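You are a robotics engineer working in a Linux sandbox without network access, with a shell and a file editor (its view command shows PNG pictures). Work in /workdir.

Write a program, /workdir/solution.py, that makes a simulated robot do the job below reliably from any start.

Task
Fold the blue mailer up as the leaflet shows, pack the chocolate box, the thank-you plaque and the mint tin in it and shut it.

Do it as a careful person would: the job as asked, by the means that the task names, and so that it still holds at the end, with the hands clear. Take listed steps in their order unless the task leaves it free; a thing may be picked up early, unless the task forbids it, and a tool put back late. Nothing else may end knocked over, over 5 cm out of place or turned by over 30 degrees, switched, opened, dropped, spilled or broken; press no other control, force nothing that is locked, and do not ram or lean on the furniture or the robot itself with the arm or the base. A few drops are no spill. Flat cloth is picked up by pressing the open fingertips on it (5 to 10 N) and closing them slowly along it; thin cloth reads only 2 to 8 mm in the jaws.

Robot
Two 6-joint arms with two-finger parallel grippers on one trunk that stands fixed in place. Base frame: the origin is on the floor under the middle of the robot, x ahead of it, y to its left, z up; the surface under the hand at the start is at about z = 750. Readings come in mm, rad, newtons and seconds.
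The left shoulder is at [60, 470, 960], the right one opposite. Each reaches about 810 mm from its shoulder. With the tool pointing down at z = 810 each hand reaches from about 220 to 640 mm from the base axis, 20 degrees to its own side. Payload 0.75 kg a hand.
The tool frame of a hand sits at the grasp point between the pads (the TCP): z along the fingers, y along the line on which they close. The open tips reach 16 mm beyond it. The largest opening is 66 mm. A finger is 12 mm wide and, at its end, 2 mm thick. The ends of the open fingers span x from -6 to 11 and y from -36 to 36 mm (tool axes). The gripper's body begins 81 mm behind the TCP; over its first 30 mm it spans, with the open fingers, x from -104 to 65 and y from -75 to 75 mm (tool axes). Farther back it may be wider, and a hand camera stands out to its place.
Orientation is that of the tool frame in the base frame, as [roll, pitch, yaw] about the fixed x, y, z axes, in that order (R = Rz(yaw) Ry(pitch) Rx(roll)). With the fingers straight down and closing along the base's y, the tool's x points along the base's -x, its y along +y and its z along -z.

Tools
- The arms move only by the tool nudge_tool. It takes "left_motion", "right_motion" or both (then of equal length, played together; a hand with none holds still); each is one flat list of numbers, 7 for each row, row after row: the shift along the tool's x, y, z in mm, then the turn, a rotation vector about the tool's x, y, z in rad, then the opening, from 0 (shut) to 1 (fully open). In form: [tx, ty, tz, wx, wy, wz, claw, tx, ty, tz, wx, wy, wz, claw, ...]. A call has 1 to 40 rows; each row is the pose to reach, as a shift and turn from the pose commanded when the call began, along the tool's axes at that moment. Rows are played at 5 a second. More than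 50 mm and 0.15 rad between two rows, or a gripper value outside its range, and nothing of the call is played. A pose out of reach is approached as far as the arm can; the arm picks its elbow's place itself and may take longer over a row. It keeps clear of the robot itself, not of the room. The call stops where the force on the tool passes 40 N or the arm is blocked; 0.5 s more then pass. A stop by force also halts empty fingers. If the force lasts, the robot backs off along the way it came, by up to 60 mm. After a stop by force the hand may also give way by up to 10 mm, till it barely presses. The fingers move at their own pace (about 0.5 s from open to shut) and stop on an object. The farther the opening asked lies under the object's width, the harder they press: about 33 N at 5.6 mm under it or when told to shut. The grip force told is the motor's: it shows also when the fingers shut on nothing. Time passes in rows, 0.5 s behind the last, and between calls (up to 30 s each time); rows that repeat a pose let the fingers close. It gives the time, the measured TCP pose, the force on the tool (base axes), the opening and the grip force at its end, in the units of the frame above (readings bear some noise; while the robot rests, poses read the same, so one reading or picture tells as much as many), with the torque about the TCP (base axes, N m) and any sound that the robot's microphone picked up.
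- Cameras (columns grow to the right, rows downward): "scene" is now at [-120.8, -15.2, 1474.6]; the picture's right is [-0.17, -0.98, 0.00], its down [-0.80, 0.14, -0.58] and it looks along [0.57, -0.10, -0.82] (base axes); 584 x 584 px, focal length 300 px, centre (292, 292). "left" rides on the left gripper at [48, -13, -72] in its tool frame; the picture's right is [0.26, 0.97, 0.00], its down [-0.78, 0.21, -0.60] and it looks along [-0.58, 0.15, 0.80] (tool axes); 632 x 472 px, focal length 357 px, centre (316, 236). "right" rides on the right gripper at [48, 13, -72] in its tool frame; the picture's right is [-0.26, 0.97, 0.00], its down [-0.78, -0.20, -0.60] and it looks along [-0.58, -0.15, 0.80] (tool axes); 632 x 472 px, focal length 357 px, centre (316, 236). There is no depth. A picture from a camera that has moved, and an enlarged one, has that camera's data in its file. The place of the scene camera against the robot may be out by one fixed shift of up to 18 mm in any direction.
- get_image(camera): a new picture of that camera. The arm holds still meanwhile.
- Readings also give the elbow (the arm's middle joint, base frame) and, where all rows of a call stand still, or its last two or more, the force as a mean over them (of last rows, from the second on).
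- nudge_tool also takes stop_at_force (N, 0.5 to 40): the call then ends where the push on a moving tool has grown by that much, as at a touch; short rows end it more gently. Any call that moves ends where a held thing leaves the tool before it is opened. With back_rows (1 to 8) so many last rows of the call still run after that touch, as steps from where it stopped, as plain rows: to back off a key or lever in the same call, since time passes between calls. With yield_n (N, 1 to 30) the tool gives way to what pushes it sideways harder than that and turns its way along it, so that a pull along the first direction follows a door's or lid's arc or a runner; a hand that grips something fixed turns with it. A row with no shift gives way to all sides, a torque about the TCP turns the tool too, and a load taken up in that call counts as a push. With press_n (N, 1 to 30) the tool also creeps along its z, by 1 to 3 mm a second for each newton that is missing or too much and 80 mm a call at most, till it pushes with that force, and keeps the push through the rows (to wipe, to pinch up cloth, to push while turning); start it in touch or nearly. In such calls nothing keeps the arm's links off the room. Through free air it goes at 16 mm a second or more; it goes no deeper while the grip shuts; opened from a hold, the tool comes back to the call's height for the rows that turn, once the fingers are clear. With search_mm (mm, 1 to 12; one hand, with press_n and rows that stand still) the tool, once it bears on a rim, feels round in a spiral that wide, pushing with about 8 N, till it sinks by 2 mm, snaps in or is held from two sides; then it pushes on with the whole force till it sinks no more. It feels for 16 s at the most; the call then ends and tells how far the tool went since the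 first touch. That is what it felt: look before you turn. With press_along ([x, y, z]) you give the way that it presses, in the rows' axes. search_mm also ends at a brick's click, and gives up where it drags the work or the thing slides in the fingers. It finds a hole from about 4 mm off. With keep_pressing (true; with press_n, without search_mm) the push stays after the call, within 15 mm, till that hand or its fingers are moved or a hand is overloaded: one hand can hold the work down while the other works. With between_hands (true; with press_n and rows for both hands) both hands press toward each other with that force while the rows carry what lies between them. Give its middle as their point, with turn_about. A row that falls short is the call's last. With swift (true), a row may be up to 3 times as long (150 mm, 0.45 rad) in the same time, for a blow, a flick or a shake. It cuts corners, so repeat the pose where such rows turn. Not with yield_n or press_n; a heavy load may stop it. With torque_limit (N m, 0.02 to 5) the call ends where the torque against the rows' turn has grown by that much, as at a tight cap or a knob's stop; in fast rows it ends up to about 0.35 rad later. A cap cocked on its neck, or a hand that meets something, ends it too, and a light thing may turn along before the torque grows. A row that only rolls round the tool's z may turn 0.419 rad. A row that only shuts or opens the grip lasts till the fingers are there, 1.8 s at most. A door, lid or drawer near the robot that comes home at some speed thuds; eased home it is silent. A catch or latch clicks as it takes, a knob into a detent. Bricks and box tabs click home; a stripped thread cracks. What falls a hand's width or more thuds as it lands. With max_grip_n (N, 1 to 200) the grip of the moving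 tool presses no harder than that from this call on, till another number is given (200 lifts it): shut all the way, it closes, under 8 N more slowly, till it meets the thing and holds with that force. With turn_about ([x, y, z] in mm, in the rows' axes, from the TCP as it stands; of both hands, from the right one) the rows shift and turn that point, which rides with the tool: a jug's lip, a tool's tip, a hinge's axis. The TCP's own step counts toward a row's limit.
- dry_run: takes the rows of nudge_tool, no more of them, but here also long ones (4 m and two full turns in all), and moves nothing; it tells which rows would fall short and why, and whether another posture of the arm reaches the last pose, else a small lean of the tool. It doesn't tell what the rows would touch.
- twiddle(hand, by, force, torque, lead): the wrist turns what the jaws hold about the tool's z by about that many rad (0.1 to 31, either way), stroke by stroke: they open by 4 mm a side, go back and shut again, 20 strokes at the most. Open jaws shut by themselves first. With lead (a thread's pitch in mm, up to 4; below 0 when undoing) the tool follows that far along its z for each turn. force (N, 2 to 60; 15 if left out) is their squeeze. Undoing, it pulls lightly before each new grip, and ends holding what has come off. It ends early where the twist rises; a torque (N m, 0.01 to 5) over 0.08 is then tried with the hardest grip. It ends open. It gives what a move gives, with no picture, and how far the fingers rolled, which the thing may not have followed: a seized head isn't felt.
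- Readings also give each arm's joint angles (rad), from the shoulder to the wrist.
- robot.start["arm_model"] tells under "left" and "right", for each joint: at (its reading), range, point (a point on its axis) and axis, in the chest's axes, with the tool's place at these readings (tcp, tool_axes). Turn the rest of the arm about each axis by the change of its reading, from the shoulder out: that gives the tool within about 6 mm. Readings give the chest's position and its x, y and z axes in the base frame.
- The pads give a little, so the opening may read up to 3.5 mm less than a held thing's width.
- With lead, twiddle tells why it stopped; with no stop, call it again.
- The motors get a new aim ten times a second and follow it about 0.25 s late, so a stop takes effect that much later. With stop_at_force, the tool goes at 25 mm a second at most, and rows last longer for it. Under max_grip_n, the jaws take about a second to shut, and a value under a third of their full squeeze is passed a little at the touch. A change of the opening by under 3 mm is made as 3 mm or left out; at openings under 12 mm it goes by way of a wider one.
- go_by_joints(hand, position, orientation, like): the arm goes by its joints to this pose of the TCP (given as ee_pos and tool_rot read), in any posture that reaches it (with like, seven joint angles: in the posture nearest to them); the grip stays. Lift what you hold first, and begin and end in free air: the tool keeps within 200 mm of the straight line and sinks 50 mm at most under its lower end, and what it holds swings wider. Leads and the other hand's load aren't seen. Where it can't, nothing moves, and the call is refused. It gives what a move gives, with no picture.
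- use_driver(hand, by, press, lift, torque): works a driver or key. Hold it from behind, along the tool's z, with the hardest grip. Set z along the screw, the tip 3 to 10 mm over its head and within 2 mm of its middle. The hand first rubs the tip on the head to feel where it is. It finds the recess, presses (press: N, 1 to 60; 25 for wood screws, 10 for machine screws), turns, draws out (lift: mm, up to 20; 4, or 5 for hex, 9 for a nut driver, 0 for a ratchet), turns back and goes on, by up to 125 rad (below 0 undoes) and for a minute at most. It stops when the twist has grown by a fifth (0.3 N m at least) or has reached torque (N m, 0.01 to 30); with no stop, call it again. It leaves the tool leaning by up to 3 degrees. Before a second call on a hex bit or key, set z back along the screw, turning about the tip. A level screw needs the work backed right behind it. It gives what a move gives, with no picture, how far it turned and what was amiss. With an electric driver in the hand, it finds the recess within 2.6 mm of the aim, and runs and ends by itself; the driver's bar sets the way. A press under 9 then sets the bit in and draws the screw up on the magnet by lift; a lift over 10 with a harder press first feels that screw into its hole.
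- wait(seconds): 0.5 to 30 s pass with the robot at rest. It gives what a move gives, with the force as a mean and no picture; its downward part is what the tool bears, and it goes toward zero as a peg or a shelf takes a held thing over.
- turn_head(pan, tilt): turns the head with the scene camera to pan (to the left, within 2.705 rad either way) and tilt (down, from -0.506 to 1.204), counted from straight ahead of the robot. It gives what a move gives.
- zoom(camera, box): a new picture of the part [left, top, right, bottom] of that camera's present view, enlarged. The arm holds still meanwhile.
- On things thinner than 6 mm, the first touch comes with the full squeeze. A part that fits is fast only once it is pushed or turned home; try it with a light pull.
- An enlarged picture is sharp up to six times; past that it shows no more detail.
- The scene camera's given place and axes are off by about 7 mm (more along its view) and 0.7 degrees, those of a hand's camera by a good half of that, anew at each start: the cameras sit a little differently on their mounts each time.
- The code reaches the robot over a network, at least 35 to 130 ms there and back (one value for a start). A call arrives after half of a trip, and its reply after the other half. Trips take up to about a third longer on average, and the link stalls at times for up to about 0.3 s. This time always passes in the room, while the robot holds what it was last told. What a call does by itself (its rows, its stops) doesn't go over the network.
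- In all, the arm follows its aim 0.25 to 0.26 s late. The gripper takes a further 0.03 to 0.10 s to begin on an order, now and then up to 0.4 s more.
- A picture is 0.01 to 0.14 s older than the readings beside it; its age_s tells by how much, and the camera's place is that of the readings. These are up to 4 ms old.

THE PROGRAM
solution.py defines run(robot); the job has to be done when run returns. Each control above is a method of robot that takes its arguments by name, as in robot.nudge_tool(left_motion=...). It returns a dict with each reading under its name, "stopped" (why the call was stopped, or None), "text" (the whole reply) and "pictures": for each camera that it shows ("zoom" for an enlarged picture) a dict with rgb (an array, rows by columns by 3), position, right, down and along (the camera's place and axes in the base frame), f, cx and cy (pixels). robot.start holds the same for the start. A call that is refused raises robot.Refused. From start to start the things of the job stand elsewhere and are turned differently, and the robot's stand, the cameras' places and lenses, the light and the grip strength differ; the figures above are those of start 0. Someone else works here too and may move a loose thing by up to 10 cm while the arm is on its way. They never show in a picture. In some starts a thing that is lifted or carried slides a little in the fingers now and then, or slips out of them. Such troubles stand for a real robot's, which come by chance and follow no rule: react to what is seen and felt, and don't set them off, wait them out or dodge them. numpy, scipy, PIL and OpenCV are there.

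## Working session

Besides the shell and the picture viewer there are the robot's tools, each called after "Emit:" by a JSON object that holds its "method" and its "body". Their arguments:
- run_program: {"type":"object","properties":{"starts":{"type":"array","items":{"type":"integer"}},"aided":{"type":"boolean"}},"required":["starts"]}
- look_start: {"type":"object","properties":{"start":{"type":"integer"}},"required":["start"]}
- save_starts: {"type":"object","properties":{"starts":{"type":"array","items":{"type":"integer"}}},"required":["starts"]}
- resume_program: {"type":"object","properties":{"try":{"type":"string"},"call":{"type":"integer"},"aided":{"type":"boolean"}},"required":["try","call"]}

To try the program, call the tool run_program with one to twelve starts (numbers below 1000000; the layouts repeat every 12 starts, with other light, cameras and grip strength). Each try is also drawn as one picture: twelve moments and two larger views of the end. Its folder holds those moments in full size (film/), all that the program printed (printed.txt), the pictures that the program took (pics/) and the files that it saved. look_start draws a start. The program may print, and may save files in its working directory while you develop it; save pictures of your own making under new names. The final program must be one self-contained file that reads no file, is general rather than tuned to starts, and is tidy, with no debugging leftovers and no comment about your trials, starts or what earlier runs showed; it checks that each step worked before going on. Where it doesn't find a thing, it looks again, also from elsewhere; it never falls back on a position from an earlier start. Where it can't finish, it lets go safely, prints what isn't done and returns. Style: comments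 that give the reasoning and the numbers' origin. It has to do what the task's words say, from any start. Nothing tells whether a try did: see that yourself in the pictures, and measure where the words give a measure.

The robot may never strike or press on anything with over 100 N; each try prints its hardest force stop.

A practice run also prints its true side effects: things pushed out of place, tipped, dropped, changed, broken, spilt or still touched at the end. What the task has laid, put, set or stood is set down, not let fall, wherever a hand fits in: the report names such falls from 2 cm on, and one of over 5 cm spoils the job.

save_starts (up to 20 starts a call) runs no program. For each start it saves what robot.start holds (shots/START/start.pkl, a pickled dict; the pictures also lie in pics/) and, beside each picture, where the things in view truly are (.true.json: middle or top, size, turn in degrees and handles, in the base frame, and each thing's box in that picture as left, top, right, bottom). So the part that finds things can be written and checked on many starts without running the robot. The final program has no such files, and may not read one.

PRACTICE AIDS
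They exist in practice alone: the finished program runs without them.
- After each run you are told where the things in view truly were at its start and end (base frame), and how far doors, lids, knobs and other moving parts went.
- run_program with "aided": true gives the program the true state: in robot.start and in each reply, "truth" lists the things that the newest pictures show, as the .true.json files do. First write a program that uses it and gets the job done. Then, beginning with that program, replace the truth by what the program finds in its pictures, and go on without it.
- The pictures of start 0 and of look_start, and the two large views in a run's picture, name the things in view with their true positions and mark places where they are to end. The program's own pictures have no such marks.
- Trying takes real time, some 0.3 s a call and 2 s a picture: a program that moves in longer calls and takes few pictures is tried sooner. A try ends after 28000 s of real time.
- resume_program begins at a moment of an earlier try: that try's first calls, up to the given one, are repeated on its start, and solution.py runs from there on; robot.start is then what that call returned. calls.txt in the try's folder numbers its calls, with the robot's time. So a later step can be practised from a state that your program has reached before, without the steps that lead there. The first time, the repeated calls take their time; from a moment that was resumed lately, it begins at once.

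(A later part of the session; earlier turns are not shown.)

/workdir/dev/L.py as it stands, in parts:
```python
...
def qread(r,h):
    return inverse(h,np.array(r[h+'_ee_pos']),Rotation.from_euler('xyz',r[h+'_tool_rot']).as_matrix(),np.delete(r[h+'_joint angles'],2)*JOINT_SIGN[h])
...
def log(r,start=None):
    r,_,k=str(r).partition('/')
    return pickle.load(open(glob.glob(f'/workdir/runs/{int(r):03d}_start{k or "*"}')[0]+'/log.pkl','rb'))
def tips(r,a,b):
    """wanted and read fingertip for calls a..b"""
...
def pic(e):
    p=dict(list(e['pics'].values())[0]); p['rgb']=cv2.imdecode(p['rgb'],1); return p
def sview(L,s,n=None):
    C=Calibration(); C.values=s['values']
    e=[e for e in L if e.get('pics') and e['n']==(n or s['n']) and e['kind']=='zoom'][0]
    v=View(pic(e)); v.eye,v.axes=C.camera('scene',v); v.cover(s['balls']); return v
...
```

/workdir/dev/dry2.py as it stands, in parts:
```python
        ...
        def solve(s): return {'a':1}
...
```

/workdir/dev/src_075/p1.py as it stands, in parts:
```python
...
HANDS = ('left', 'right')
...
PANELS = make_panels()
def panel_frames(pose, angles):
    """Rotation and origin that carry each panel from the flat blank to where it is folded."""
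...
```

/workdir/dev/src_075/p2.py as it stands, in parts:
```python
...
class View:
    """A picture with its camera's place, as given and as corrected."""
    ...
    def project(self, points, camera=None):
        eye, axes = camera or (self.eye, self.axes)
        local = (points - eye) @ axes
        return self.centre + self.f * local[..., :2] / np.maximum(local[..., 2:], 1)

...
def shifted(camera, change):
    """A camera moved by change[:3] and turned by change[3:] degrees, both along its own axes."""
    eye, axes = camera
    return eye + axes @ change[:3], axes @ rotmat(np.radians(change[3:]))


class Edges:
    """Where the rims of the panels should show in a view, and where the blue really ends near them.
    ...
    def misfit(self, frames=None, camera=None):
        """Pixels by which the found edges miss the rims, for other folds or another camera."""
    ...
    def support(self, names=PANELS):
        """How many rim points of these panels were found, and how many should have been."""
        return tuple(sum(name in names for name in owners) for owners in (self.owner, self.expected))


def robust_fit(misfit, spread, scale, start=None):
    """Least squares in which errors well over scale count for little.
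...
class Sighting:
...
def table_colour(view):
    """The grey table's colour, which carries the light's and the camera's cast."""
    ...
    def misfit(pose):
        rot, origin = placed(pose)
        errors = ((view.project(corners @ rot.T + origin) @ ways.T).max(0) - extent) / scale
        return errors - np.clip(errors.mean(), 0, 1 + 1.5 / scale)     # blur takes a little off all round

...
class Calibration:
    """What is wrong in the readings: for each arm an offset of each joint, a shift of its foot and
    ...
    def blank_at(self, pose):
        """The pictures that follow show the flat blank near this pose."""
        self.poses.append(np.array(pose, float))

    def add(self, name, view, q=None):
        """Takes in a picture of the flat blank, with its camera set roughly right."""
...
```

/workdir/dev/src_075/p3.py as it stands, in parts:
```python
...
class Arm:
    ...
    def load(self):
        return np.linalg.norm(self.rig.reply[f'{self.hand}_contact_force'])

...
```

```bash
cd /workdir && cat dev/src/p2.py
```

```text
# ---------------------------------------------------------------------------------- pictures

class View:
    """A picture with its camera's place, as given and as corrected."""

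    def __init__(self, picture):
        self.f, self.centre = picture['f'], np.array([picture['cx'], picture['cy']])
        self.given = np.array(picture['position']), np.c_[picture['right'], picture['down'], picture['along']]
        self.eye, self.axes = self.given
        self.covered = np.zeros(picture['rgb'].shape[:2], np.uint8)
        self.rgb = cv2.GaussianBlur(picture['rgb'].astype(np.float32), (0, 0), 0.7)
        red, blue = self.rgb[..., 0], self.rgb[..., 2]
        self.chroma = blue - red
        # In light or shade the card's (b - r) / (b + r) is over 0.3; table and robot stay under 0.1.
        self.blue = np.clip((self.chroma / (blue + red + 12) - 0.1) / 0.2, 0, 1)
        # Each pixel votes for card or against it. The black fingers and the box's dark inside abstain.
        self.vote = np.where((self.blue < 0.5) & (self.rgb.max(2) < 45), 0, self.blue - 0.5).astype(np.float32)

    def project(self, points, camera=None):
        eye, axes = camera or (self.eye, self.axes)
        local = (points - eye) @ axes
        return self.centre + self.f * local[..., :2] / np.maximum(local[..., 2:], 1)

    def on_level(self, pixels, z):
        rays = np.c_[(pixels - self.centre) / self.f, np.ones(len(pixels))] @ self.axes.T
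        return self.eye + rays * (z - self.eye[2]) / rays[:, 2:]

    def pixels_per_mm(self, point):
        return self.f / ((point - self.eye) @ self.axes[:, 2])

    @staticmethod
    def sample(image, pixels, outside=0.0):
        return ndimage.map_coordinates(image, [pixels[..., 1] - 0.5, pixels[..., 0] - 0.5], order=1, cval=outside)

    def cover(self, balls):
        for centre, radius in balls:
            cv2.circle(self.covered, tuple(int(k) for k in self.project(centre)),
                       int(radius * abs(self.pixels_per_mm(centre))), 1, -1)

    def unseen(self, points):
        """Which points lie behind the deck or behind an arm."""
        rays = points - self.eye
        hidden = (points + rays * (DECK_Z - points[..., 2:]) / rays[..., 2:])[..., 0] < DECK_X + 6
        hidden &= (points[..., 2] < DECK_Z) & (self.eye[2] > DECK_Z)
        return hidden | (self.sample(self.covered, self.project(points)) > 0)


def shifted(camera, change):
    """A camera moved by change[:3] and turned by change[3:] degrees, both along its own axes."""
    eye, axes = camera
    return eye + axes @ change[:3], axes @ rotmat(np.radians(change[3:]))


class Edges:
    """Where the rims of the panels should show in a view, and where the blue really ends near them.

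    A rim shows against the table, or, where it is cut, by the brown flutes of its cut face.
    """

    def __init__(self, view, frames, reach, names=PANELS, against_table=False):
        parts = []
        for name in names:
            (rot, origin), panel = frames[name], PANELS[name]
            lift = MID * np.sign((view.eye - origin) @ rot[:, 2])
            local, count = panel.rim + [0, 0, lift], len(panel.rim)
            parts.append((np.full(count, name, object), local, local @ rot.T + origin, panel.outward @ rot.T,
                          np.tile(rot[:, 2], (count, 1)), panel.cut))
        owner, local, points, outward, normal, cut = map(np.concatenate, zip(*parts))
        rays = unit(points - view.eye)
        squareness = np.abs((rays * normal).sum(1))
        cut_face = -(rays * outward).sum(1) * CARD
        hidden, backed = view.unseen(points), np.zeros(len(points), bool)
        for name, frame in frames.items():
            depth, gap = self._pierce(view.eye, points, name, frame)
            hidden |= (owner != name) & (gap < 1.5) & (depth < 0.998)
            backed |= (owner != name) & (self._pierce(view.eye, points + 3 * outward, name, frame)[1] < 0.5)
        pixels = view.project(points)
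        margin = np.minimum(pixels, np.array(view.blue.shape[::-1]) - pixels).min(1)
        use = ~hidden & (squareness > 0.15) & (margin > 6) & ((points - view.eye) @ view.axes[:, 2] > 20)
        use &= ~backed if against_table else ~backed | (cut & (cut_face > 1.2))
        pixels, points, outward = pixels[use], points[use], outward[use]
        along = unit(view.project(points + np.cross(outward, normal[use])) - pixels)
        across = along[:, ::-1] * [1, -1]
        across *= np.sign(((view.project(points + outward) - pixels) * across).sum(1))[:, None]
        offset, found = self._search(view, pixels, across, reach, against_table)
        self.expected = owner[use]
        self.owner, self.local, self.points = self.expected[found], local[use][found], points[found]
        self.seen, self.across = (pixels + across * offset[:, None])[found], across[found]
        self.offset, self.view = offset[found], view

    @staticmethod
    def _pierce(eye, points, name, frame):
        """Where the rays to the points meet a panel: as a share of their length, and how far they miss it."""
        rot, origin = frame
        start, rays = (eye - origin) @ rot, (points - eye) @ rot
        steep = np.where(np.abs(rays[:, 2]) < 1e-6, 1e-6, rays[:, 2])
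        depth = -start[2] / steep
        slant = np.minimum(MID * np.hypot(rays[:, 0], rays[:, 1]) / np.abs(steep), 30)
        return depth, PANELS[name].outside(start + rays * depth[:, None]) - slant

    @staticmethod
    def _search(view, pixels, across, reach, against_table):
        """The steepest fall of the blue within reach pixels of each point, to a part of a pixel."""
        steps = np.arange(-reach - 5, reach + 5.01, 0.5)
        lines = pixels[:, None] + across[:, None] * steps[None, :, None]
        blue, chroma = view.sample(view.blue, lines), view.sample(view.chroma, lines)

        def ahead(values, shift):
            return values[:, 10 + shift:len(steps) - 10 + shift]

        good = ahead(blue, -5) - np.minimum(ahead(blue, 3), ahead(blue, 6)) > 0.5
        if against_table:     # the table is redder than the card; the black fingers are not
            red = view.sample(view.rgb[..., 0], lines)
            good &= ahead(red, 10) > np.maximum(1.3 * ahead(red, -5), 30)
        fall = (ahead(chroma, -1) - ahead(chroma, 1)) / (np.abs(ahead(chroma, -5)) + 10)
        merit = np.where(good, fall, 0) * (1 - 0.4 * np.abs(steps[10:-10]) / reach)
        rows, best = np.arange(len(pixels)), merit.argmax(1)
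        window = np.clip(best[:, None] + np.arange(-3, 4), 0, fall.shape[1] - 1)
        weight = np.maximum((ahead(chroma, -1) - ahead(chroma, 1))[rows[:, None], window], 1e-3)**2
        return (steps[10:-10][window] * weight).sum(1) / weight.sum(1), merit[rows, best] > 0.08

    def misfit(self, frames=None, camera=None):
        """Pixels by which the found edges miss the rims, for other folds or another camera."""
        points = self.points
        if frames:
            points = points.copy()
            for name in set(self.owner):
                mine = self.owner == name
                points[mine] = self.local[mine] @ frames[name][0].T + frames[name][1]
        return ((self.view.project(points, camera) - self.seen) * self.across).sum(1)

    def support(self, names=PANELS):
        """How many rim points of these panels were found, and how many should have been."""
        return tuple(sum(name in names for name in owners) for owners in (self.owner, self.expected))


def robust_fit(misfit, spread, scale, start=None):
    """Least squares in which errors well over scale count for little.

    spread is how far each unknown is expected to lie from 0.
    """
    spread = np.array(spread, float)
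    x = np.zeros(len(spread)) if start is None else start
    for _ in range(8):
        errors = misfit(x) / scale
        slopes = np.array([(misfit(x + step) / scale - errors) * 1e3 for step in np.diag(spread * 1e-3)])
        weighted = slopes / (1 + errors**2)
        step = np.linalg.solve(weighted @ slopes.T + np.eye(len(x)), -weighted @ errors - x / spread)
        x = x + step * spread
        if np.abs(step).max() < 0.002:
            break
    return x


class Sighting:
    """Finds the mailer's pose and fold angles in a view from the scene camera."""

    def __init__(self, view, near):
        self.view, self.scale = view, view.pixels_per_mm(placed(near)[1])
        # The votes are counted in cells of about 1.5 mm; what is hidden abstains.
        self.cell = max(1, round(1.5 * self.scale))
        rows, columns = (np.arange(n // self.cell) for n in view.blue.shape)
        pixels = (grid(rows, columns)[:, ::-1] + 0.5) * self.cell
        vote = np.where(view.unseen(view.on_level(pixels, TABLE)), 0, view.sample(view.vote, pixels))
        self.vote = (vote.reshape(len(rows), -1) * (self.cell / self.scale)**2).astype(np.float32)

    def silhouette(self, frames):
        mask = np.zeros(self.vote.shape, np.uint8)
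        for name, (rot, origin) in frames.items():
            corners = self.view.project(PANELS[name].outline @ rot.T[:2] + origin) / self.cell - 0.5
            cv2.fillConvexPoly(mask, np.round(16 * corners).astype(np.int32), 1, shift=4)
        return mask

    def score(self, pose, angles, names=PANELS):
        """High where the silhouette covers the blue and no more, and the named panels' rims lie on edges."""
        frames, reach = panel_frames(pose, angles), 2.5 * self.scale
        edges = Edges(self.view, frames, reach, names)
        return ((self.vote * self.silhouette(frames)).sum() / 15
                + (1.5 - 0.5 * np.abs(edges.offset) / reach).sum() - 0.5 * len(edges.expected))

    def search(self, pose, angles, span, turn):
        """The pose within span mm and turn degrees at which the silhouette fits best."""
        for span, turn in ((span, turn), (span / 4, turn / 4)):
            margin = int(span * self.scale / self.cell) + 1
            vote, best = np.pad(self.vote, margin), []
            for yaw in pose[2] + np.linspace(-turn, turn, 13):
                mask = self.silhouette(panel_frames((*pose[:2], yaw), angles)).astype(np.float32)
                _, score, _, corner = cv2.minMaxLoc(cv2.matchTemplate(vote, mask, cv2.TM_CCORR))
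                best.append((score, corner, yaw))
            _, corner, yaw = max(best)
            pixel = self.view.project(placed(pose)[1]) + (np.array(corner) - margin) * self.cell
            pose = np.r_[self.view.on_level(pixel[None], TABLE)[0, :2], yaw]
        return pose

    def scan(self, pose, angles, name, low, high):
        """The best angle for one fold. Where the picture does not tell, it stays as it is."""
        def best(candidates):
            return max(candidates, key=lambda angle: self.score(pose, {**angles, name: angle}, carried(name))
                       - 0.02 * abs(angle - angles[name]))

        return best(best(np.arange(low, high + 0.1, 3)) + np.array([0, -1, 1, -2, 2]))

    def fit(self, pose, angles, free, reaches=(8, 4, 2.5)):
        """Refines the pose and the free fold angles on the edges within reaches (mm) of the rims."""
        def changed(x):
            return pose + x[:3], {**angles, **{name: angles[name] + d for name, d in zip(free, x[3:])}}

        for reach in reaches:
            edges = Edges(self.view, panel_frames(pose, angles), reach * self.scale)
            pose, angles = changed(robust_fit(lambda x: edges.misfit(panel_frames(*changed(x))),
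                                              [20, 20, 10] + [2] * len(free), reach * self.scale / 3))
        return pose, angles

    def measure(self, pose, angles, doubts, within):
        """Score, pose and angles, from a guess that is right within so many mm and the range of each fold in doubt."""
        angles = dict(angles)
        for span, turn in ((within, 48), (12, 4)):
            pose = self.search(pose, angles, span, turn)
            pose, _ = self.fit(pose, angles, [], (8, 4))
            for name, (low, high) in doubts.items():
                angles[name] = self.scan(pose, angles, name, low, high)
            angles.update(dict.fromkeys(locked(angles), 90.0))
        pose, angles = self.fit(pose, angles, [name for name in angles if name not in locked(angles)
                                               and (abs(angles[name]) > 5 or name in doubts)])
        return self.score(pose, angles), pose, angles

    def agreement(self, pose, angles, reach):
        """The share of the silhouette in view that is blue, and of its rims that show within reach mm."""
        frames = panel_frames(pose, angles)
        vote = self.vote[(self.silhouette(frames) > 0) & (self.vote != 0)]
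        found, expected = Edges(self.view, frames, reach * self.scale).support()
        return (vote > 0).sum() / max(len(vote), 1), found / max(expected, 40)


def locked(angles):
    """The folds that are held square: a rolled side with its ears and, once both are rolled, the other walls."""
    rolled = [hand for hand in HANDS if angles[f'{hand} outer wall'] > 80]
    return [name for name in PANELS if name.split()[0] in rolled and 'wing' not in name
            or name in ('front wall', 'back wall') and len(rolled) == 2]


def carried(name):
    """A panel and those that hang on it."""
    return [name] + [below for child, panel in PANELS.items() if panel.parent == name for below in carried(child)]


def table_colour(view):
    """The grey table's colour, which carries the light's and the camera's cast."""
    spots = grid(np.arange(240, 560, 10), np.arange(-480, 480, 10), [TABLE])
    pixels = view.project(spots[~view.unseen(spots)])
    colours = np.stack([view.sample(view.rgb[..., k], pixels) for k in range(3)], 1)
    colours = colours[(colours[:, 0] > 0.7 * colours[:, 2]) & (colours.sum(1) > 150)]
    return np.median(colours, axis=0) if len(colours) else np.full(3, 128.0)


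def thing_outline(view, name, grey):
    """The convex outline, in pixels, of the largest patch of a thing's colour over the table, or None."""
    logs = np.log(view.rgb / grey + 0.01)
    tint = np.stack([logs[..., 0] - logs[..., 1], logs[..., 1] - logs[..., 2]], -1)
    mask = np.linalg.norm(tint - TINTS[name], axis=-1) < 0.45 * np.linalg.norm(TINTS[name])
    # Thin fringes and the flutes' brown go; the gaps that the lettering leaves are closed.
    size = int(5 * view.pixels_per_mm(np.array([400, 0, TABLE]))) | 1
    mask = cv2.morphologyEx((mask & (view.rgb.max(2) > 15)).astype(np.uint8), cv2.MORPH_CLOSE, np.ones((3, 3)))
    mask = cv2.morphologyEx(mask, cv2.MORPH_OPEN, cv2.getStructuringElement(cv2.MORPH_ELLIPSE, (size, size)))
    best = None
    for contour in cv2.findContours(mask, cv2.RETR_EXTERNAL, cv2.CHAIN_APPROX_NONE)[0]:
        spot = view.on_level(contour[:, 0].mean(0, keepdims=True), TABLE + 15)[0]
        area = cv2.contourArea(contour) / view.pixels_per_mm(spot)**2
        if 150 < spot[0] < 750 and abs(spot[1]) < 620 and 400 < area < 12000 and (best is None or area > best[0]):
            best = area, cv2.convexHull(contour)[:, 0] + 0.5


def fit_thing(view, name, outline, floor=0):
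    """The pose of a thing that lies flat at height floor, and by how many mm its outline misses."""
    size = np.array(THINGS[name], float)
    corners = grid([-0.5, 0.5], [-0.5, 0.5], [0, 1]) * size + [0, 0, floor]
    ways = np.array([rz(a)[:2, 0] for a in range(0, 360, 5)])
    extent = (outline @ ways.T).max(0)
    middle = view.on_level(outline.mean(0, keepdims=True), TABLE + floor + size[2] / 2)[0]
    scale = view.pixels_per_mm(middle)

    def misfit(pose):
        rot, origin = placed(pose)
        errors = ((view.project(corners @ rot.T + origin) @ ways.T).max(0) - extent) / scale
        return errors - np.clip(errors.mean(), 0, 1 + 1.5 / scale)     # blur takes a little off all round

    guesses = [np.r_[middle[:2], yaw] for yaw in range(0, 180, 30)]
    pose = min((guess + robust_fit(lambda x: misfit(guess + x), [50, 50, 50], 6) for guess in guesses),
               key=lambda pose: misfit(pose).std())
    return pose, np.sqrt(np.mean(misfit(pose)**2))


# ---------------------------------------------------------------------------------- calibration

class Calibration:
    """What is wrong in the readings: for each arm an offset of each joint, a shift of its foot and
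    a shift and turn of its camera; for the scene camera a shift and turn."""

    # Expected sizes, from the task's figures: degrees for joints and turns, mm for shifts.
    ARM_SPREAD = [2, 1.5, 1.5, 5, 2, 3] + [6] * 3 + [4] * 3 + [0.5] * 3
    SPREAD = np.array(ARM_SPREAD * 2 + [12] * 3 + [1] * 3, float)

    def __init__(self):
        self.values = np.zeros(len(self.SPREAD))
        self.shots = []     # (camera, view, read joint angles, number of the blank's pose)
        self.poses = []     # where the blank lay
        self.mounts = {}    # each hand camera's given place and axes in its tool frame

    def arm(self, hand, values=None):
        part = (self.values if values is None else values)[15 * HANDS.index(hand):]
        return np.radians(part[:6]), part[6:9], part[9:15]

    def camera(self, name, view, q=None, values=None):
        values = self.values if values is None else values
        if name == 'scene':
            return shifted(view.given, values[30:36])
        offsets, shift, mount = self.arm(name, values)
        (tcp, rot), (eye, axes) = forward(name, q + offsets), self.mounts[name]
        return shifted((tcp + shift + rot @ eye, rot @ axes), mount)

    def blank_at(self, pose):
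        """The pictures that follow show the flat blank near this pose."""
        self.poses.append(np.array(pose, float))

    def add(self, name, view, q=None):
        """Takes in a picture of the flat blank, with its camera set roughly right."""
        if name != 'scene':
            tcp, rot = forward(name, q)
            self.mounts.setdefault(name, ((view.given[0] - tcp) @ rot, rot.T @ view.given[1]))
        view.eye, view.axes = self.camera(name, view, q)
        frames = panel_frames(self.poses[-1], {})
        if name != 'scene':
            self._aim(view, frames)
        for reach in (24, 12, 6, 3) if name != 'scene' else (8, 4):
            edges = Edges(view, frames, reach, against_table=True)
            camera = view.eye, view.axes
            change = robust_fit(lambda x: edges.misfit(camera=shifted(camera, x)), [10] * 3 + [3] * 3, reach / 4)
            view.eye, view.axes = shifted(camera, change)
        self.shots.append((name, view, q, len(self.poses) - 1))

    @staticmethod
    def _aim(view, frames):
        """Turns a hand camera till blue lies inside the blank's outline and table outside it."""
        inside = np.concatenate([(PANELS[n].rim - 10 * PANELS[n].outward) @ r.T + o for n, (r, o) in frames.items()])
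        outside = np.concatenate([(PANELS[n].rim + 14 * PANELS[n].outward) @ r.T + o for n, (r, o) in frames.items()])
        clear = np.min([PANELS[n].outside((outside - o) @ r) for n, (r, o) in frames.items()], axis=0) > 8
        vote = cv2.GaussianBlur(view.vote, (0, 0), 5)

        def score(turn):
            camera = shifted((view.eye, view.axes), np.r_[0, 0, 0, turn])
            return (view.sample(vote, view.project(inside[clear], camera)).sum()
                    - view.sample(vote, view.project(outside[clear], camera)).sum())

        turns = grid(np.arange(-12, 12.1, 2), np.arange(-12, 12.1, 2), np.arange(-10, 10.1, 2.5))
        view.eye, view.axes = shifted((view.eye, view.axes), np.r_[0, 0, 0, max(turns, key=score)])

    def _fingertips(self, hand, reach):
        """Ties a hand camera to its open fingertips: gives their misfit as a function of the unknowns."""
        views = [view for name, view, _, _ in self.shots if name == hand]
        # The fingers stand still in all of a hand's pictures, dark against whatever passes behind them.
        image, view = np.percentile([view.rgb[..., 2] for view in views], 70, axis=0), views[0]
        camera = shifted(self.mounts[hand], self.arm(hand)[2])
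        points, across = [], []
        for side in (1, -1):
            lines = [np.linspace(a, b, 14) * [1, side, 1] for a, b in FINGER_EDGES]
            middle = view.project(np.concatenate(lines), camera).mean(0)
            for line in lines:
                first, last = view.project(line[[0, -1]], camera)
                normal = unit(last - first)[::-1] * [1, -1]
                points.extend(line)
                across.extend([normal * np.sign(normal @ (first - middle))] * len(line))
        points, across = np.array(points), np.array(across)
        steps, pixels = np.arange(-reach, reach + 0.1, 0.2), view.project(points, camera)
        lines = pixels[:, None] + across[:, None] * steps[None, :, None]
        rise = view.sample(image, lines + across[:, None]) - view.sample(image, lines - across[:, None])
        seen = pixels + across * steps[rise.argmax(1), None]
        return lambda x: ((view.project(points, shifted(self.mounts[hand], self.arm(hand, x)[2])) - seen)
                          * across).sum(1)

    def solve(self):
        """Fits all unknowns to all pictures; gives each camera's share of rim found within 2 pixels."""
        size = len(self.SPREAD)
        for reach, scale in ((3, 20), (12, 4), (5, 1.2), (3, 0.8)):
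            found = [Edges(view, panel_frames(self.poses[k], {}), reach, against_table=True)
                     for _, view, _, k in self.shots]
            tips = [self._fingertips(hand, reach + 2) for hand in self.mounts if scale < 10]

            def misfit(x):
                errors = [tip(x) for tip in tips]
                for (name, view, q, k), edges in zip(self.shots, found):
                    # Moving the blank looks the same as moving the camera the other way.
                    eye, axes = self.camera(name, view, q, x[:size])
                    (rot, origin), (new_rot, new_origin) = placed(self.poses[k]), placed(
                        self.poses[k] + x[size + 3 * k:size + 3 * k + 3])
                    back = rot @ new_rot.T
                    errors.append(edges.misfit(camera=(origin + back @ (eye - new_origin), back @ axes)))
                return np.concatenate(errors)

            spread = np.r_[self.SPREAD, [30, 30, 10] * len(self.poses)]
            x = robust_fit(misfit, spread, scale, np.r_[self.values, np.zeros(len(spread) - size)])
            self.values = x[:size]
            self.poses = list(self.poses + x[size:].reshape(-1, 3))
            for name, view, q, _ in self.shots:
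                view.eye, view.axes = self.camera(name, view, q)
        counts = defaultdict(int)
        for name, view, _, k in self.shots:
            counts[name] += np.array(Edges(view, panel_frames(self.poses[k], {}), 2, against_table=True).support())
        return {name: found / max(expected, 1) for name, (found, expected) in counts.items()}
```

```bash
cd /workdir && cat > dev/recal.py <<'E'
exec(open('/workdir/dev/L.py').read())
def recal(r,draw_hand=None):
    L=log(r); S=[e for e in L if e['kind']=='survey']; C=Calibration()
    end=[e for e in L if e['kind']=='state'][1]['n']
    C.blank_at(S[0]['pose']); C.add('scene',sview(L,S[0])); C.solve()
    for e in L:
        if e['kind']=='get_image' and e['n']<=end:
            for h in HANDS:
                if h in e['pics']: C.add(h,View(pic(e)),qread(e['r'],h))
    res=C.solve()
    if draw_hand:
        ims=[cv2.resize(draw_edges(v,C),None,fx=.5,fy=.5,interpolation=cv2.INTER_AREA) for n,v,_,_ in C.shots if n==draw_hand][:8]
        cv2.imwrite('/tmp/m.png',np.vstack([np.hstack(ims[:4]),np.hstack(ims[4:])])[...,::-1])
    return C,res
def draw_edges(v,C):
    im=v.rgb.astype(np.uint8).copy(); F=panel_frames(C.poses[-1],{})
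    for n,(R,t) in F.items():
        q=v.project(np.c_[PANELS[n].outline,np.zeros(len(PANELS[n].outline))]@R.T+t); cv2.polylines(im,[np.round(np.clip(q-0.5,-3000,3000)*8).astype(np.int32)],True,(255,255,255),1,cv2.LINE_AA,3)
    for p in Edges(v,F,2,against_table=True).seen: cv2.circle(im,tuple(np.round(p-0.5).astype(int)),3,(0,255,0),-1)
    return im
if __name__=='__main__':
    C,res=recal(sys.argv[1],sys.argv[2] if len(sys.argv)>2 else None); print(res,C.values.round(1))
    for n,v,_,_ in C.shots:
        e=Edges(v,panel_frames(C.poses[-1],{}),2,against_table=True); print(n,e.support(),np.abs(e.offset).mean().round(2),end='; ')
E
python3 dev/recal.py 81/27 left
```

```text
Traceback (most recent call last):
  File "/workdir/dev/recal.py", line 22, in <module>
    C,res=recal(sys.argv[1],sys.argv[2] if len(sys.argv)>2 else None); print(res,C.values.round(1))
          ~~~~~^^^^^^^^^^^^^^^^^^^^^^^^^^^^^^^^^^^^^^^^^^^^^^^^^^^^^^
  File "/workdir/dev/recal.py", line 9, in recal
    if h in e['pics']: C.add(h,View(pic(e)),qread(e['r'],h))
                                            ~~~~~^^^^^^^^^^
  File "<string>", line 5, in qread
KeyError: 'left_ee_pos'
```

View /tmp/m.png

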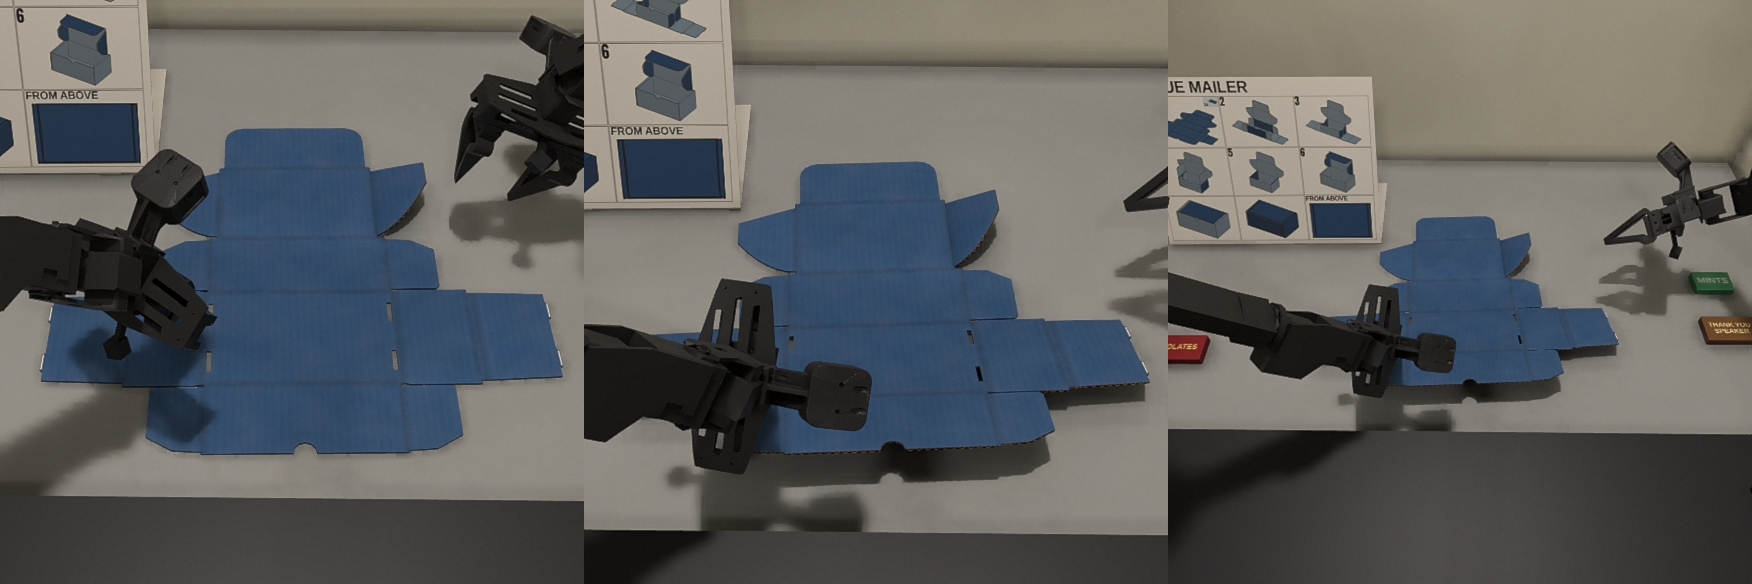

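```bash
cd /workdir && python3 - <<'E'
s=open('dev/recal.py').read()
s=s.replace("        if e['kind']=='get_image' and","        if 'left_ee_pos' in e.get('r',{}): last=e['r']\n        if e['kind']=='get_image' and").replace("qread(e['r'],h)","qread(last,h)")
open('dev/recal.py','w').write(s)
E
python3 dev/recal.py 81/27 left
```

```text
{'scene': np.float64(0.9512195121951219), 'left': np.float64(0.4311284046692607), 'right': np.float64(0.6790606653620352)} [ -1.7   0.5  -0.4   5.8   0.7   1.   -2.3  -3.7  -1.5  -1.9   1.3   5.8   0.1   0.4  -0.1  -0.1   0.3  -0.4  -0.8   2.1  -2.8  -0.3   4.9  -1.1  -2.6  -2.3 -10.5   0.4  -0.5   0.2   3.8  -0.3  15.7
  -0.7   0.4  -0.2]
scene (312, 328) 0.2; left (41, 120) 0.76; left (124, 312) 0.63; left (222, 375) 0.33; left (116, 213) 0.77; left (59, 257) 0.61; left (61, 212) 0.7; left (87, 188) 0.85; left (177, 338) 0.68; left (113, 297) 0.71; left (108, 258) 0.54; right (116, 191) 0.54; right (144, 241) 0.22; right (209, 255) 0.53; right (220, 297) 0.63; right (125, 258) 0.48; right (151, 282) 0.55; right (184, 250) 0.6; right (229, 277) 0.51; right (173, 252) 0.46; right (184, 252) 0.4; 
```

View /tmp/m.png

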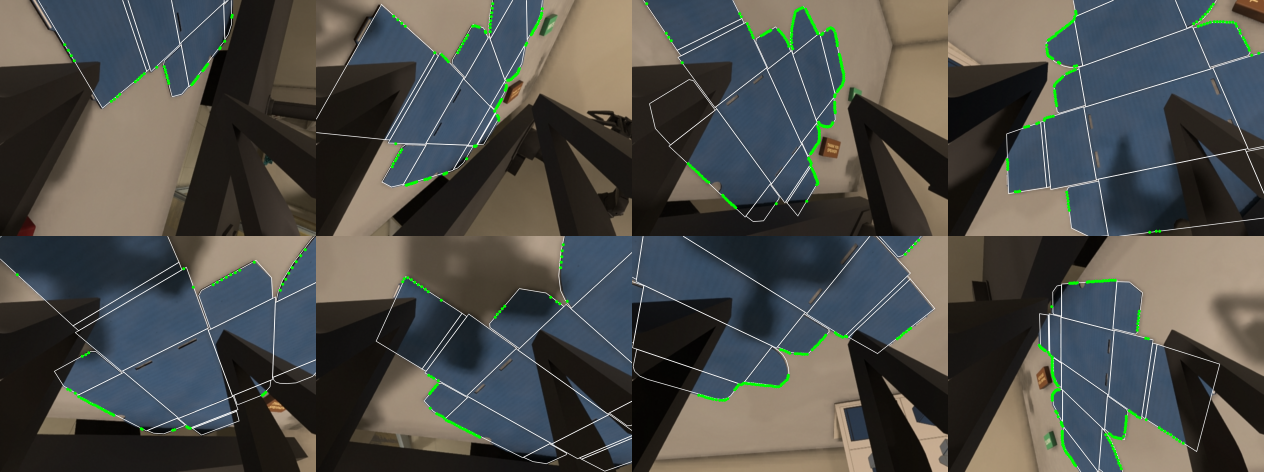

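```bash
cd /workdir && cat > /tmp/a.py <<'E'
import sys; sys.argv=['x']
exec(open('/workdir/dev/recal.py').read().replace("if __name__=='__main__':","if 0:"))
for r in ('81/27','81/22','81/32','78/15'):
    C,res=recal(r); print(r,{k:round(float(v),2) for k,v in res.items()},C.values[9:15].round(1),C.values[24:30].round(1))
    F=panel_frames(C.poses[-1],{})
    for h in HANDS:
        out=[]; fs=[]
        for n,v,_,_ in C.shots:
            if n!=h: continue
            e=Edges(v,F,7,against_table=True); cam=(v.eye,v.axes); f0=v.f
            def mis(x):
                v.f=f0*(1+x[6]/100); m=e.misfit(camera=shifted(cam,x[:6])); v.f=f0; return m
            x=robust_fit(mis,[10]*3+[3]*3+[3],0.8); fs.append(x[6])
            out.append(f'{len(e.offset)/len(e.expected):.2f}/{np.median(np.abs(e.offset)):.1f}/{np.median(np.abs(mis(x))):.1f}')
        v=[v for n,v,_,_ in C.shots if n==h][2]
        print(' ',h,v.f,*out,np.round(fs,1))
E
python3 /tmp/a.py
```

```text
81/27 {'scene': 0.95, 'left': 0.43, 'right': 0.68} [-1.9  1.3  5.8  0.1  0.4 -0.1] [ -2.6  -2.3 -10.5   0.4  -0.5   0.2]
  left 356.8 0.36/0.7/0.1 0.44/0.7/0.2 0.62/0.2/0.2 0.61/0.7/0.4 0.28/0.7/0.5 0.32/0.7/0.2 0.59/1.2/0.3 0.54/0.7/0.2 0.44/0.8/0.2 0.44/0.5/0.2 [-0.   0.1 -0.   1.5 -0.3  1.   0.4 -0.2  0.1 -0. ]
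  right 356.8 0.63/0.6/0.3 0.61/0.2/0.2 0.83/0.5/0.3 0.75/0.6/0.3 0.49/0.4/0.2 0.59/0.5/0.4 0.74/0.6/0.4 0.83/0.5/0.2 0.69/0.4/0.2 0.76/0.4/0.3 [-0.3  0.4  0.6 -3.3 -0.2 -1.1 -0.9 -0.2  0.9  1.2]
81/22 {'scene': 0.99, 'left': 0.8, 'right': 0.7} [ 4.8  1.5  4.6 -0.2 -0.6  0.2] [-0.7 -1.2 12.5  0.2  0.1  0.2]
  left 356.8 0.94/0.6/0.2 0.91/0.3/0.2 0.79/0.2/0.1 0.80/0.2/0.2 0.75/0.6/0.2 0.69/0.4/0.2 0.87/0.7/0.2 0.82/0.1/0.1 0.71/0.3/0.1 0.82/0.1/0.2 [-0.2  0.8  0.2  0.3  0.5  0.7  0.3  0.4 -0.3 -0.7]
  right 356.8 0.75/0.5/0.3 0.79/0.3/0.2 0.88/0.3/0.1 0.69/0.4/0.3 0.61/0.4/0.2 0.53/0.8/0.4 0.70/0.4/0.2 0.96/0.2/0.1 0.67/0.3/0.2 0.71/0.4/0.2 [ 0.6 -0.3 -2.9  0.3 -1.5  0.4  0.3  0.2 -0.6  3.2]
81/32 {'scene': 0.98, 'left': 0.73, 'right': 0.73} [-0.2  0.3 -7.3 -0.2  0.4  0.1] [ 2.3  4.4  8.3 -0.2 -0.1 -0. ]
  left 356.8 0.78/0.4/0.2 0.67/0.2/0.1 0.84/0.3/0.2 0.68/0.7/0.2 0.57/0.4/0.2 0.69/0.5/0.2 0.72/0.4/0.2 0.82/0.3/0.2 0.81/0.3/0.2 0.72/0.2/0.2 [-0.4 -0.7  0.5 -2.8 -0.6 -2.3 -1.2 -0.6  1.   0.4]
  right 356.8 0.88/0.3/0.1 0.86/0.2/0.1 0.87/0.2/0.1 0.58/0.3/0.2 0.64/0.3/0.1 0.62/0.3/0.1 0.57/0.2/0.2 0.92/0.2/0.1 0.58/0.5/0.2 0.75/0.3/0.1 [-0.2  0.6 -0.  -2.3 -2.  -0.1  0.8  0.2  0.5 -0.1]
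78/15 {'scene': 0.98, 'left': 0.71, 'right': 0.68} [-1.7 -0.3  7.5  0.1 -0.1 -0.1] [ 1.   3.7  8.8 -0.5 -0.2  0.4]
  left 356.8 0.80/0.7/0.2 0.87/0.6/0.2 0.75/0.2/0.1 0.85/0.5/0.2 0.51/0.6/0.2 0.63/1.1/0.2 0.75/0.8/0.2 0.77/0.9/0.1 0.61/0.9/0.2 0.75/0.3/0.1 [-0.2 -0.2  0.3  1.9  1.8 -0.9 -0.6  0.6  0.6  0.2]
  right 356.8 0.69/0.7/0.3 0.71/0.2/0.2 0.77/0.2/0.2 0.67/0.6/0.3 0.46/0.6/0.3 0.60/0.6/0.3 0.71/0.5/0.2 0.92/0.5/0.2 0.65/0.4/0.2 0.71/0.2/0.1 [-0.4 -0.1 -0.5 -4.2  0.2  0.6 -0.9  0.8 -0.1  1. ]
```

```bash
cd /workdir && ls shots | wc -l && cat > /tmp/a.py <<'E'
exec(open('/workdir/dev/L.py').read())
def stats(v):
    g=table_colour(v); rgb=v.rgb.reshape(-1,3); m=(rgb[:,2]-rgb[:,0])/(rgb[:,2]+rgb[:,0]+12)
    sel=(m>0.13)&(rgb[:,2]>50); 
    n=rgb/g*g.mean(); m2=(n[:,2]-n[:,0])/(n[:,2]+n[:,0]+12)
    return f"g{g.round().astype(int)} r/b {g[0]/g[2]:.2f} card {np.median(m[sel]) if sel.sum()>200 else 0:.2f}>{np.median(m2[sel]) if sel.sum()>200 else 0:.2f}"
for d in sorted(glob.glob('/workdir/runs/07[58]_*')+glob.glob('/workdir/runs/081_*')):
    L=pickle.load(open(d+'/log.pkl','rb')); out=[]
    z=[e for e in L if e['kind']=='zoom'][0]; out.append(stats(View(pic(z))))
    for h in HANDS: out.append(stats(View(pic([e for e in L if h in e.get('pics',{})][5]))))
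    print(d[-7:],*out,sep=' | ')
E
python3 /tmp/a.py
```

```text
12
_start1 | g[160 149 137] r/b 1.17 card 0.27>0.33 | g[163 160 154] r/b 1.06 card 0.30>0.32 | g[106 128 108] r/b 0.98 card 0.27>0.26
_start4 | g[142 138 129] r/b 1.10 card 0.30>0.34 | g[139 137 131] r/b 1.06 card 0.30>0.32 | g[144 145 138] r/b 1.04 card 0.32>0.34
_start6 | g[134 124 114] r/b 1.18 card 0.27>0.34 | g[128 122 111] r/b 1.16 card 0.28>0.34 | g[150 142 134] r/b 1.12 card 0.28>0.33
_start8 | g[133 132 124] r/b 1.07 card 0.31>0.34 | g[146 147 140] r/b 1.05 card 0.31>0.33 | g[135 132 126] r/b 1.07 card 0.30>0.33
start12 | g[173 170 163] r/b 1.06 card 0.31>0.34 | g[112  91  81] r/b 1.38 card 0.29>0.42 | g[182 182 176] r/b 1.03 card 0.30>0.32
start14 | g[119 120 113] r/b 1.05 card 0.32>0.34 | g[119 113 102] r/b 1.16 card 0.28>0.34 | g[137 140 130] r/b 1.05 card 0.32>0.34
start15 | g[154 150 142] r/b 1.08 card 0.30>0.34 | g[125 117 108] r/b 1.15 card 0.28>0.34 | g[159 160 156] r/b 1.02 card 0.32>0.32
start17 | g[150 140 129] r/b 1.17 card 0.27>0.34 | g[147 141 133] r/b 1.11 card 0.29>0.33 | g[137 131 125] r/b 1.09 card 0.30>0.33
start19 | g[162 166 166] r/b 0.97 card 0.35>0.34 | g[161 161 161] r/b 1.00 card 0.33>0.33 | g[127 136 131] r/b 0.97 card 0.29>0.28
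start21 | g[169 170 159] r/b 1.06 card 0.31>0.34 | g[116 118 109] r/b 1.07 card 0.31>0.34 | g[133 133 124] r/b 1.08 card 0.31>0.34
start22 | g[137 136 124] r/b 1.10 card 0.30>0.34 | g[136 139 131] r/b 1.04 card 0.32>0.33 | g[155 149 136] r/b 1.14 card 0.27>0.33
start23 | g[127 122 114] r/b 1.11 card 0.30>0.34 | g[151 145 135] r/b 1.11 card 0.28>0.32 | g[166 159 149] r/b 1.11 card 0.28>0.32
start27 | g[141 129 111] r/b 1.28 card 0.23>0.34 | g[117 106  94] r/b 1.25 card 0.21>0.31 | g[145 133 118] r/b 1.23 card 0.25>0.33
start28 | g[119 124 117] r/b 1.01 card 0.34>0.34 | g[129 121 119] r/b 1.09 card 0.28>0.31 | g[153 154 145] r/b 1.05 card 0.31>0.33
start30 | g[142 142 135] r/b 1.05 card 0.32>0.34 | g[118 118 113] r/b 1.05 card 0.32>0.34 | g[149 150 143] r/b 1.04 card 0.32>0.33
start32 | g[164 168 160] r/b 1.03 card 0.32>0.33 | g[157 164 158] r/b 0.99 card 0.34>0.33 | g[156 159 149] r/b 1.04 card 0.31>0.32
```

```bash
cd /workdir && cat > /tmp/a.py <<'E'
exec(open('/workdir/dev/L.py').read())
tips('81/32',334,346); print(); tips('81/32',380,393)
L=log('81/32')
for e in L:
    if 'arms' in e and e['n'] in (342,343,344): print(e['n'],e['r'].get('left_contact_force'),e['r'].get('stopped'))
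E
python3 /tmp/a.py | grep -v " r \[" | cut -c1-130
```

```text
334 l [-30. 198. 130.] miss [ 1.3 -1.6 11. ] [-1.7 -1.  -0.4] F [0. 0. 0.] w 20 20.2
336 l [-20. 200. 130.] miss [ 1.2 -1.7  6.9] [-1.4 -0.7 -0.4] F [0. 0. 0.] w 20 20.2
337 l [-20. 200. 130.] miss [ 1.  -1.7  6.6] [-1.  -0.7  0.1] F [0. 0. 0.] w 66 65.9
338 l [  0. 260.  60.] miss [ 2.1 -2.1  3.9] [-0.7 -0.3  0.2] F [0. 0. 0.] w 66 65.9
339 l [  0. 260.  14.] miss [ 2.9 -2.4  4. ] [-1.  -0.5  0.3] F [0. 0. 0.] w 66 65.9
340 l [  0. 251.   1.] miss [0.  0.7 0.4] [-0.3  0.6  1. ] F [ 0. -4. -2.] w 66 65.9
341 l [  0. 225.  58.] miss [ 1.9 -2.4  4. ] [-1.  -0.4  0.4] F [ 0. -3. -2.] w 66 65.9
342 l [ -0. 242.  67.] miss [2.  0.7 3. ] [-0.1 -0.3 -0. ] F [0. 0. 0.] w 66 65.9
343 l [ -0. 330.  60.] miss [ 1.1 -0.3  2.4] [-0.2 -0.  -0. ] F [0. 0. 0.] w 66 65.9
344 l [  0. 264.   7.] miss [-0.1  1.4  8.8] [-1.   1.8  0.8] F [0. 0. 0.] w 0 38.9
345 l [  0. 198.  83.] miss [  1.1  -9.3 -50.3] [-0.1 -1.1 -0.2] F [0. 0. 0.] w 66 65.9

380 l [  0. 260.  60.] miss [ 1.  -0.1  2.3] [-0.1 -0.8 -0.3] F [0. 0. 0.] w 66 65.9
381 l [  0. 260.  14.] miss [ 2.2 -0.1  2.2] [-0.2 -0.9 -0.1] F [0. 0. 0.] w 66 65.9
382 l [  0. 251.   1.] miss [ -6.7 -12.5   0.6] [-0.7  0.2 -0.6] F [ 0. -4. -2.] w 66 65.9
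383 l [  0. 225.  58.] miss [-5.4 -9.1  1.8] [-0.8 -0.2 -0.3] F [ 0. -3. -2.] w 66 65.9
384 l [  0. 242.  67.] miss [-0.7  0.2  2.7] [ 0.  -0.5  0.2] F [0. 0. 0.] w 66 65.9
385 l [  0. 330.  60.] miss [ 2.1 -1.9  3.3] [-0.1 -0.8 -0. ] F [0. 0. 0.] w 66 65.9
386 l [ -0. 264.   7.] miss [ 4.4 -2.3  3. ] [-0.3 -0.8 -0.1] F [0. 0. 0.] w 0 0.0
387 l [ 0. 94. 99.] miss [-3.8 -1.9 -0.6] [-0.   0.  -0.8] F [ 0. -1. -0.] w 0 0.0
388 l [-0. 58. 88.] miss [-11.1  -2.3  -9. ] [ 2.4  0.3 -2.6] F [  0.  -3. -12.] w 0 0.0
389 l [ 0. 58. 81.] miss [-11.7  -0.6  -8.3] [ 2.7 -0.9 -2.4] F [  0.  -2. -13.] w 0 0.0
390 l [-0. 58. 80.] miss [-11.9   0.1  -9.1] [ 3.1 -1.2 -2.6] F [  0.  -2. -15.] w 0 0.0
391 l [ 0. 58. 78.] miss [-12.    0.2  -9. ] [ 3.2 -0.7 -2.7] F [  0.  -1. -15.] w 0 0.0
392 l [ 0. 58. 78.] miss [-12.1   0.1  -9. ] [ 3.4 -1.  -3. ] F [  0.  -1. -15.] w 0 0.0
393 l [  0. 215. 102.] miss [-1.5 -0.8  3.3] [-0.2 -0.5 -0.3] F [0. 0. 0.] w 0 0.0
342 [6.2, -5.7, -3.6] None
343 [7.2, -2.5, -4.9] None
344 [-0.7, 0.7, 4.8] stopped in row 6 (left hand): the force on the tool passed its limit at 40 N (the readings are from after the
```

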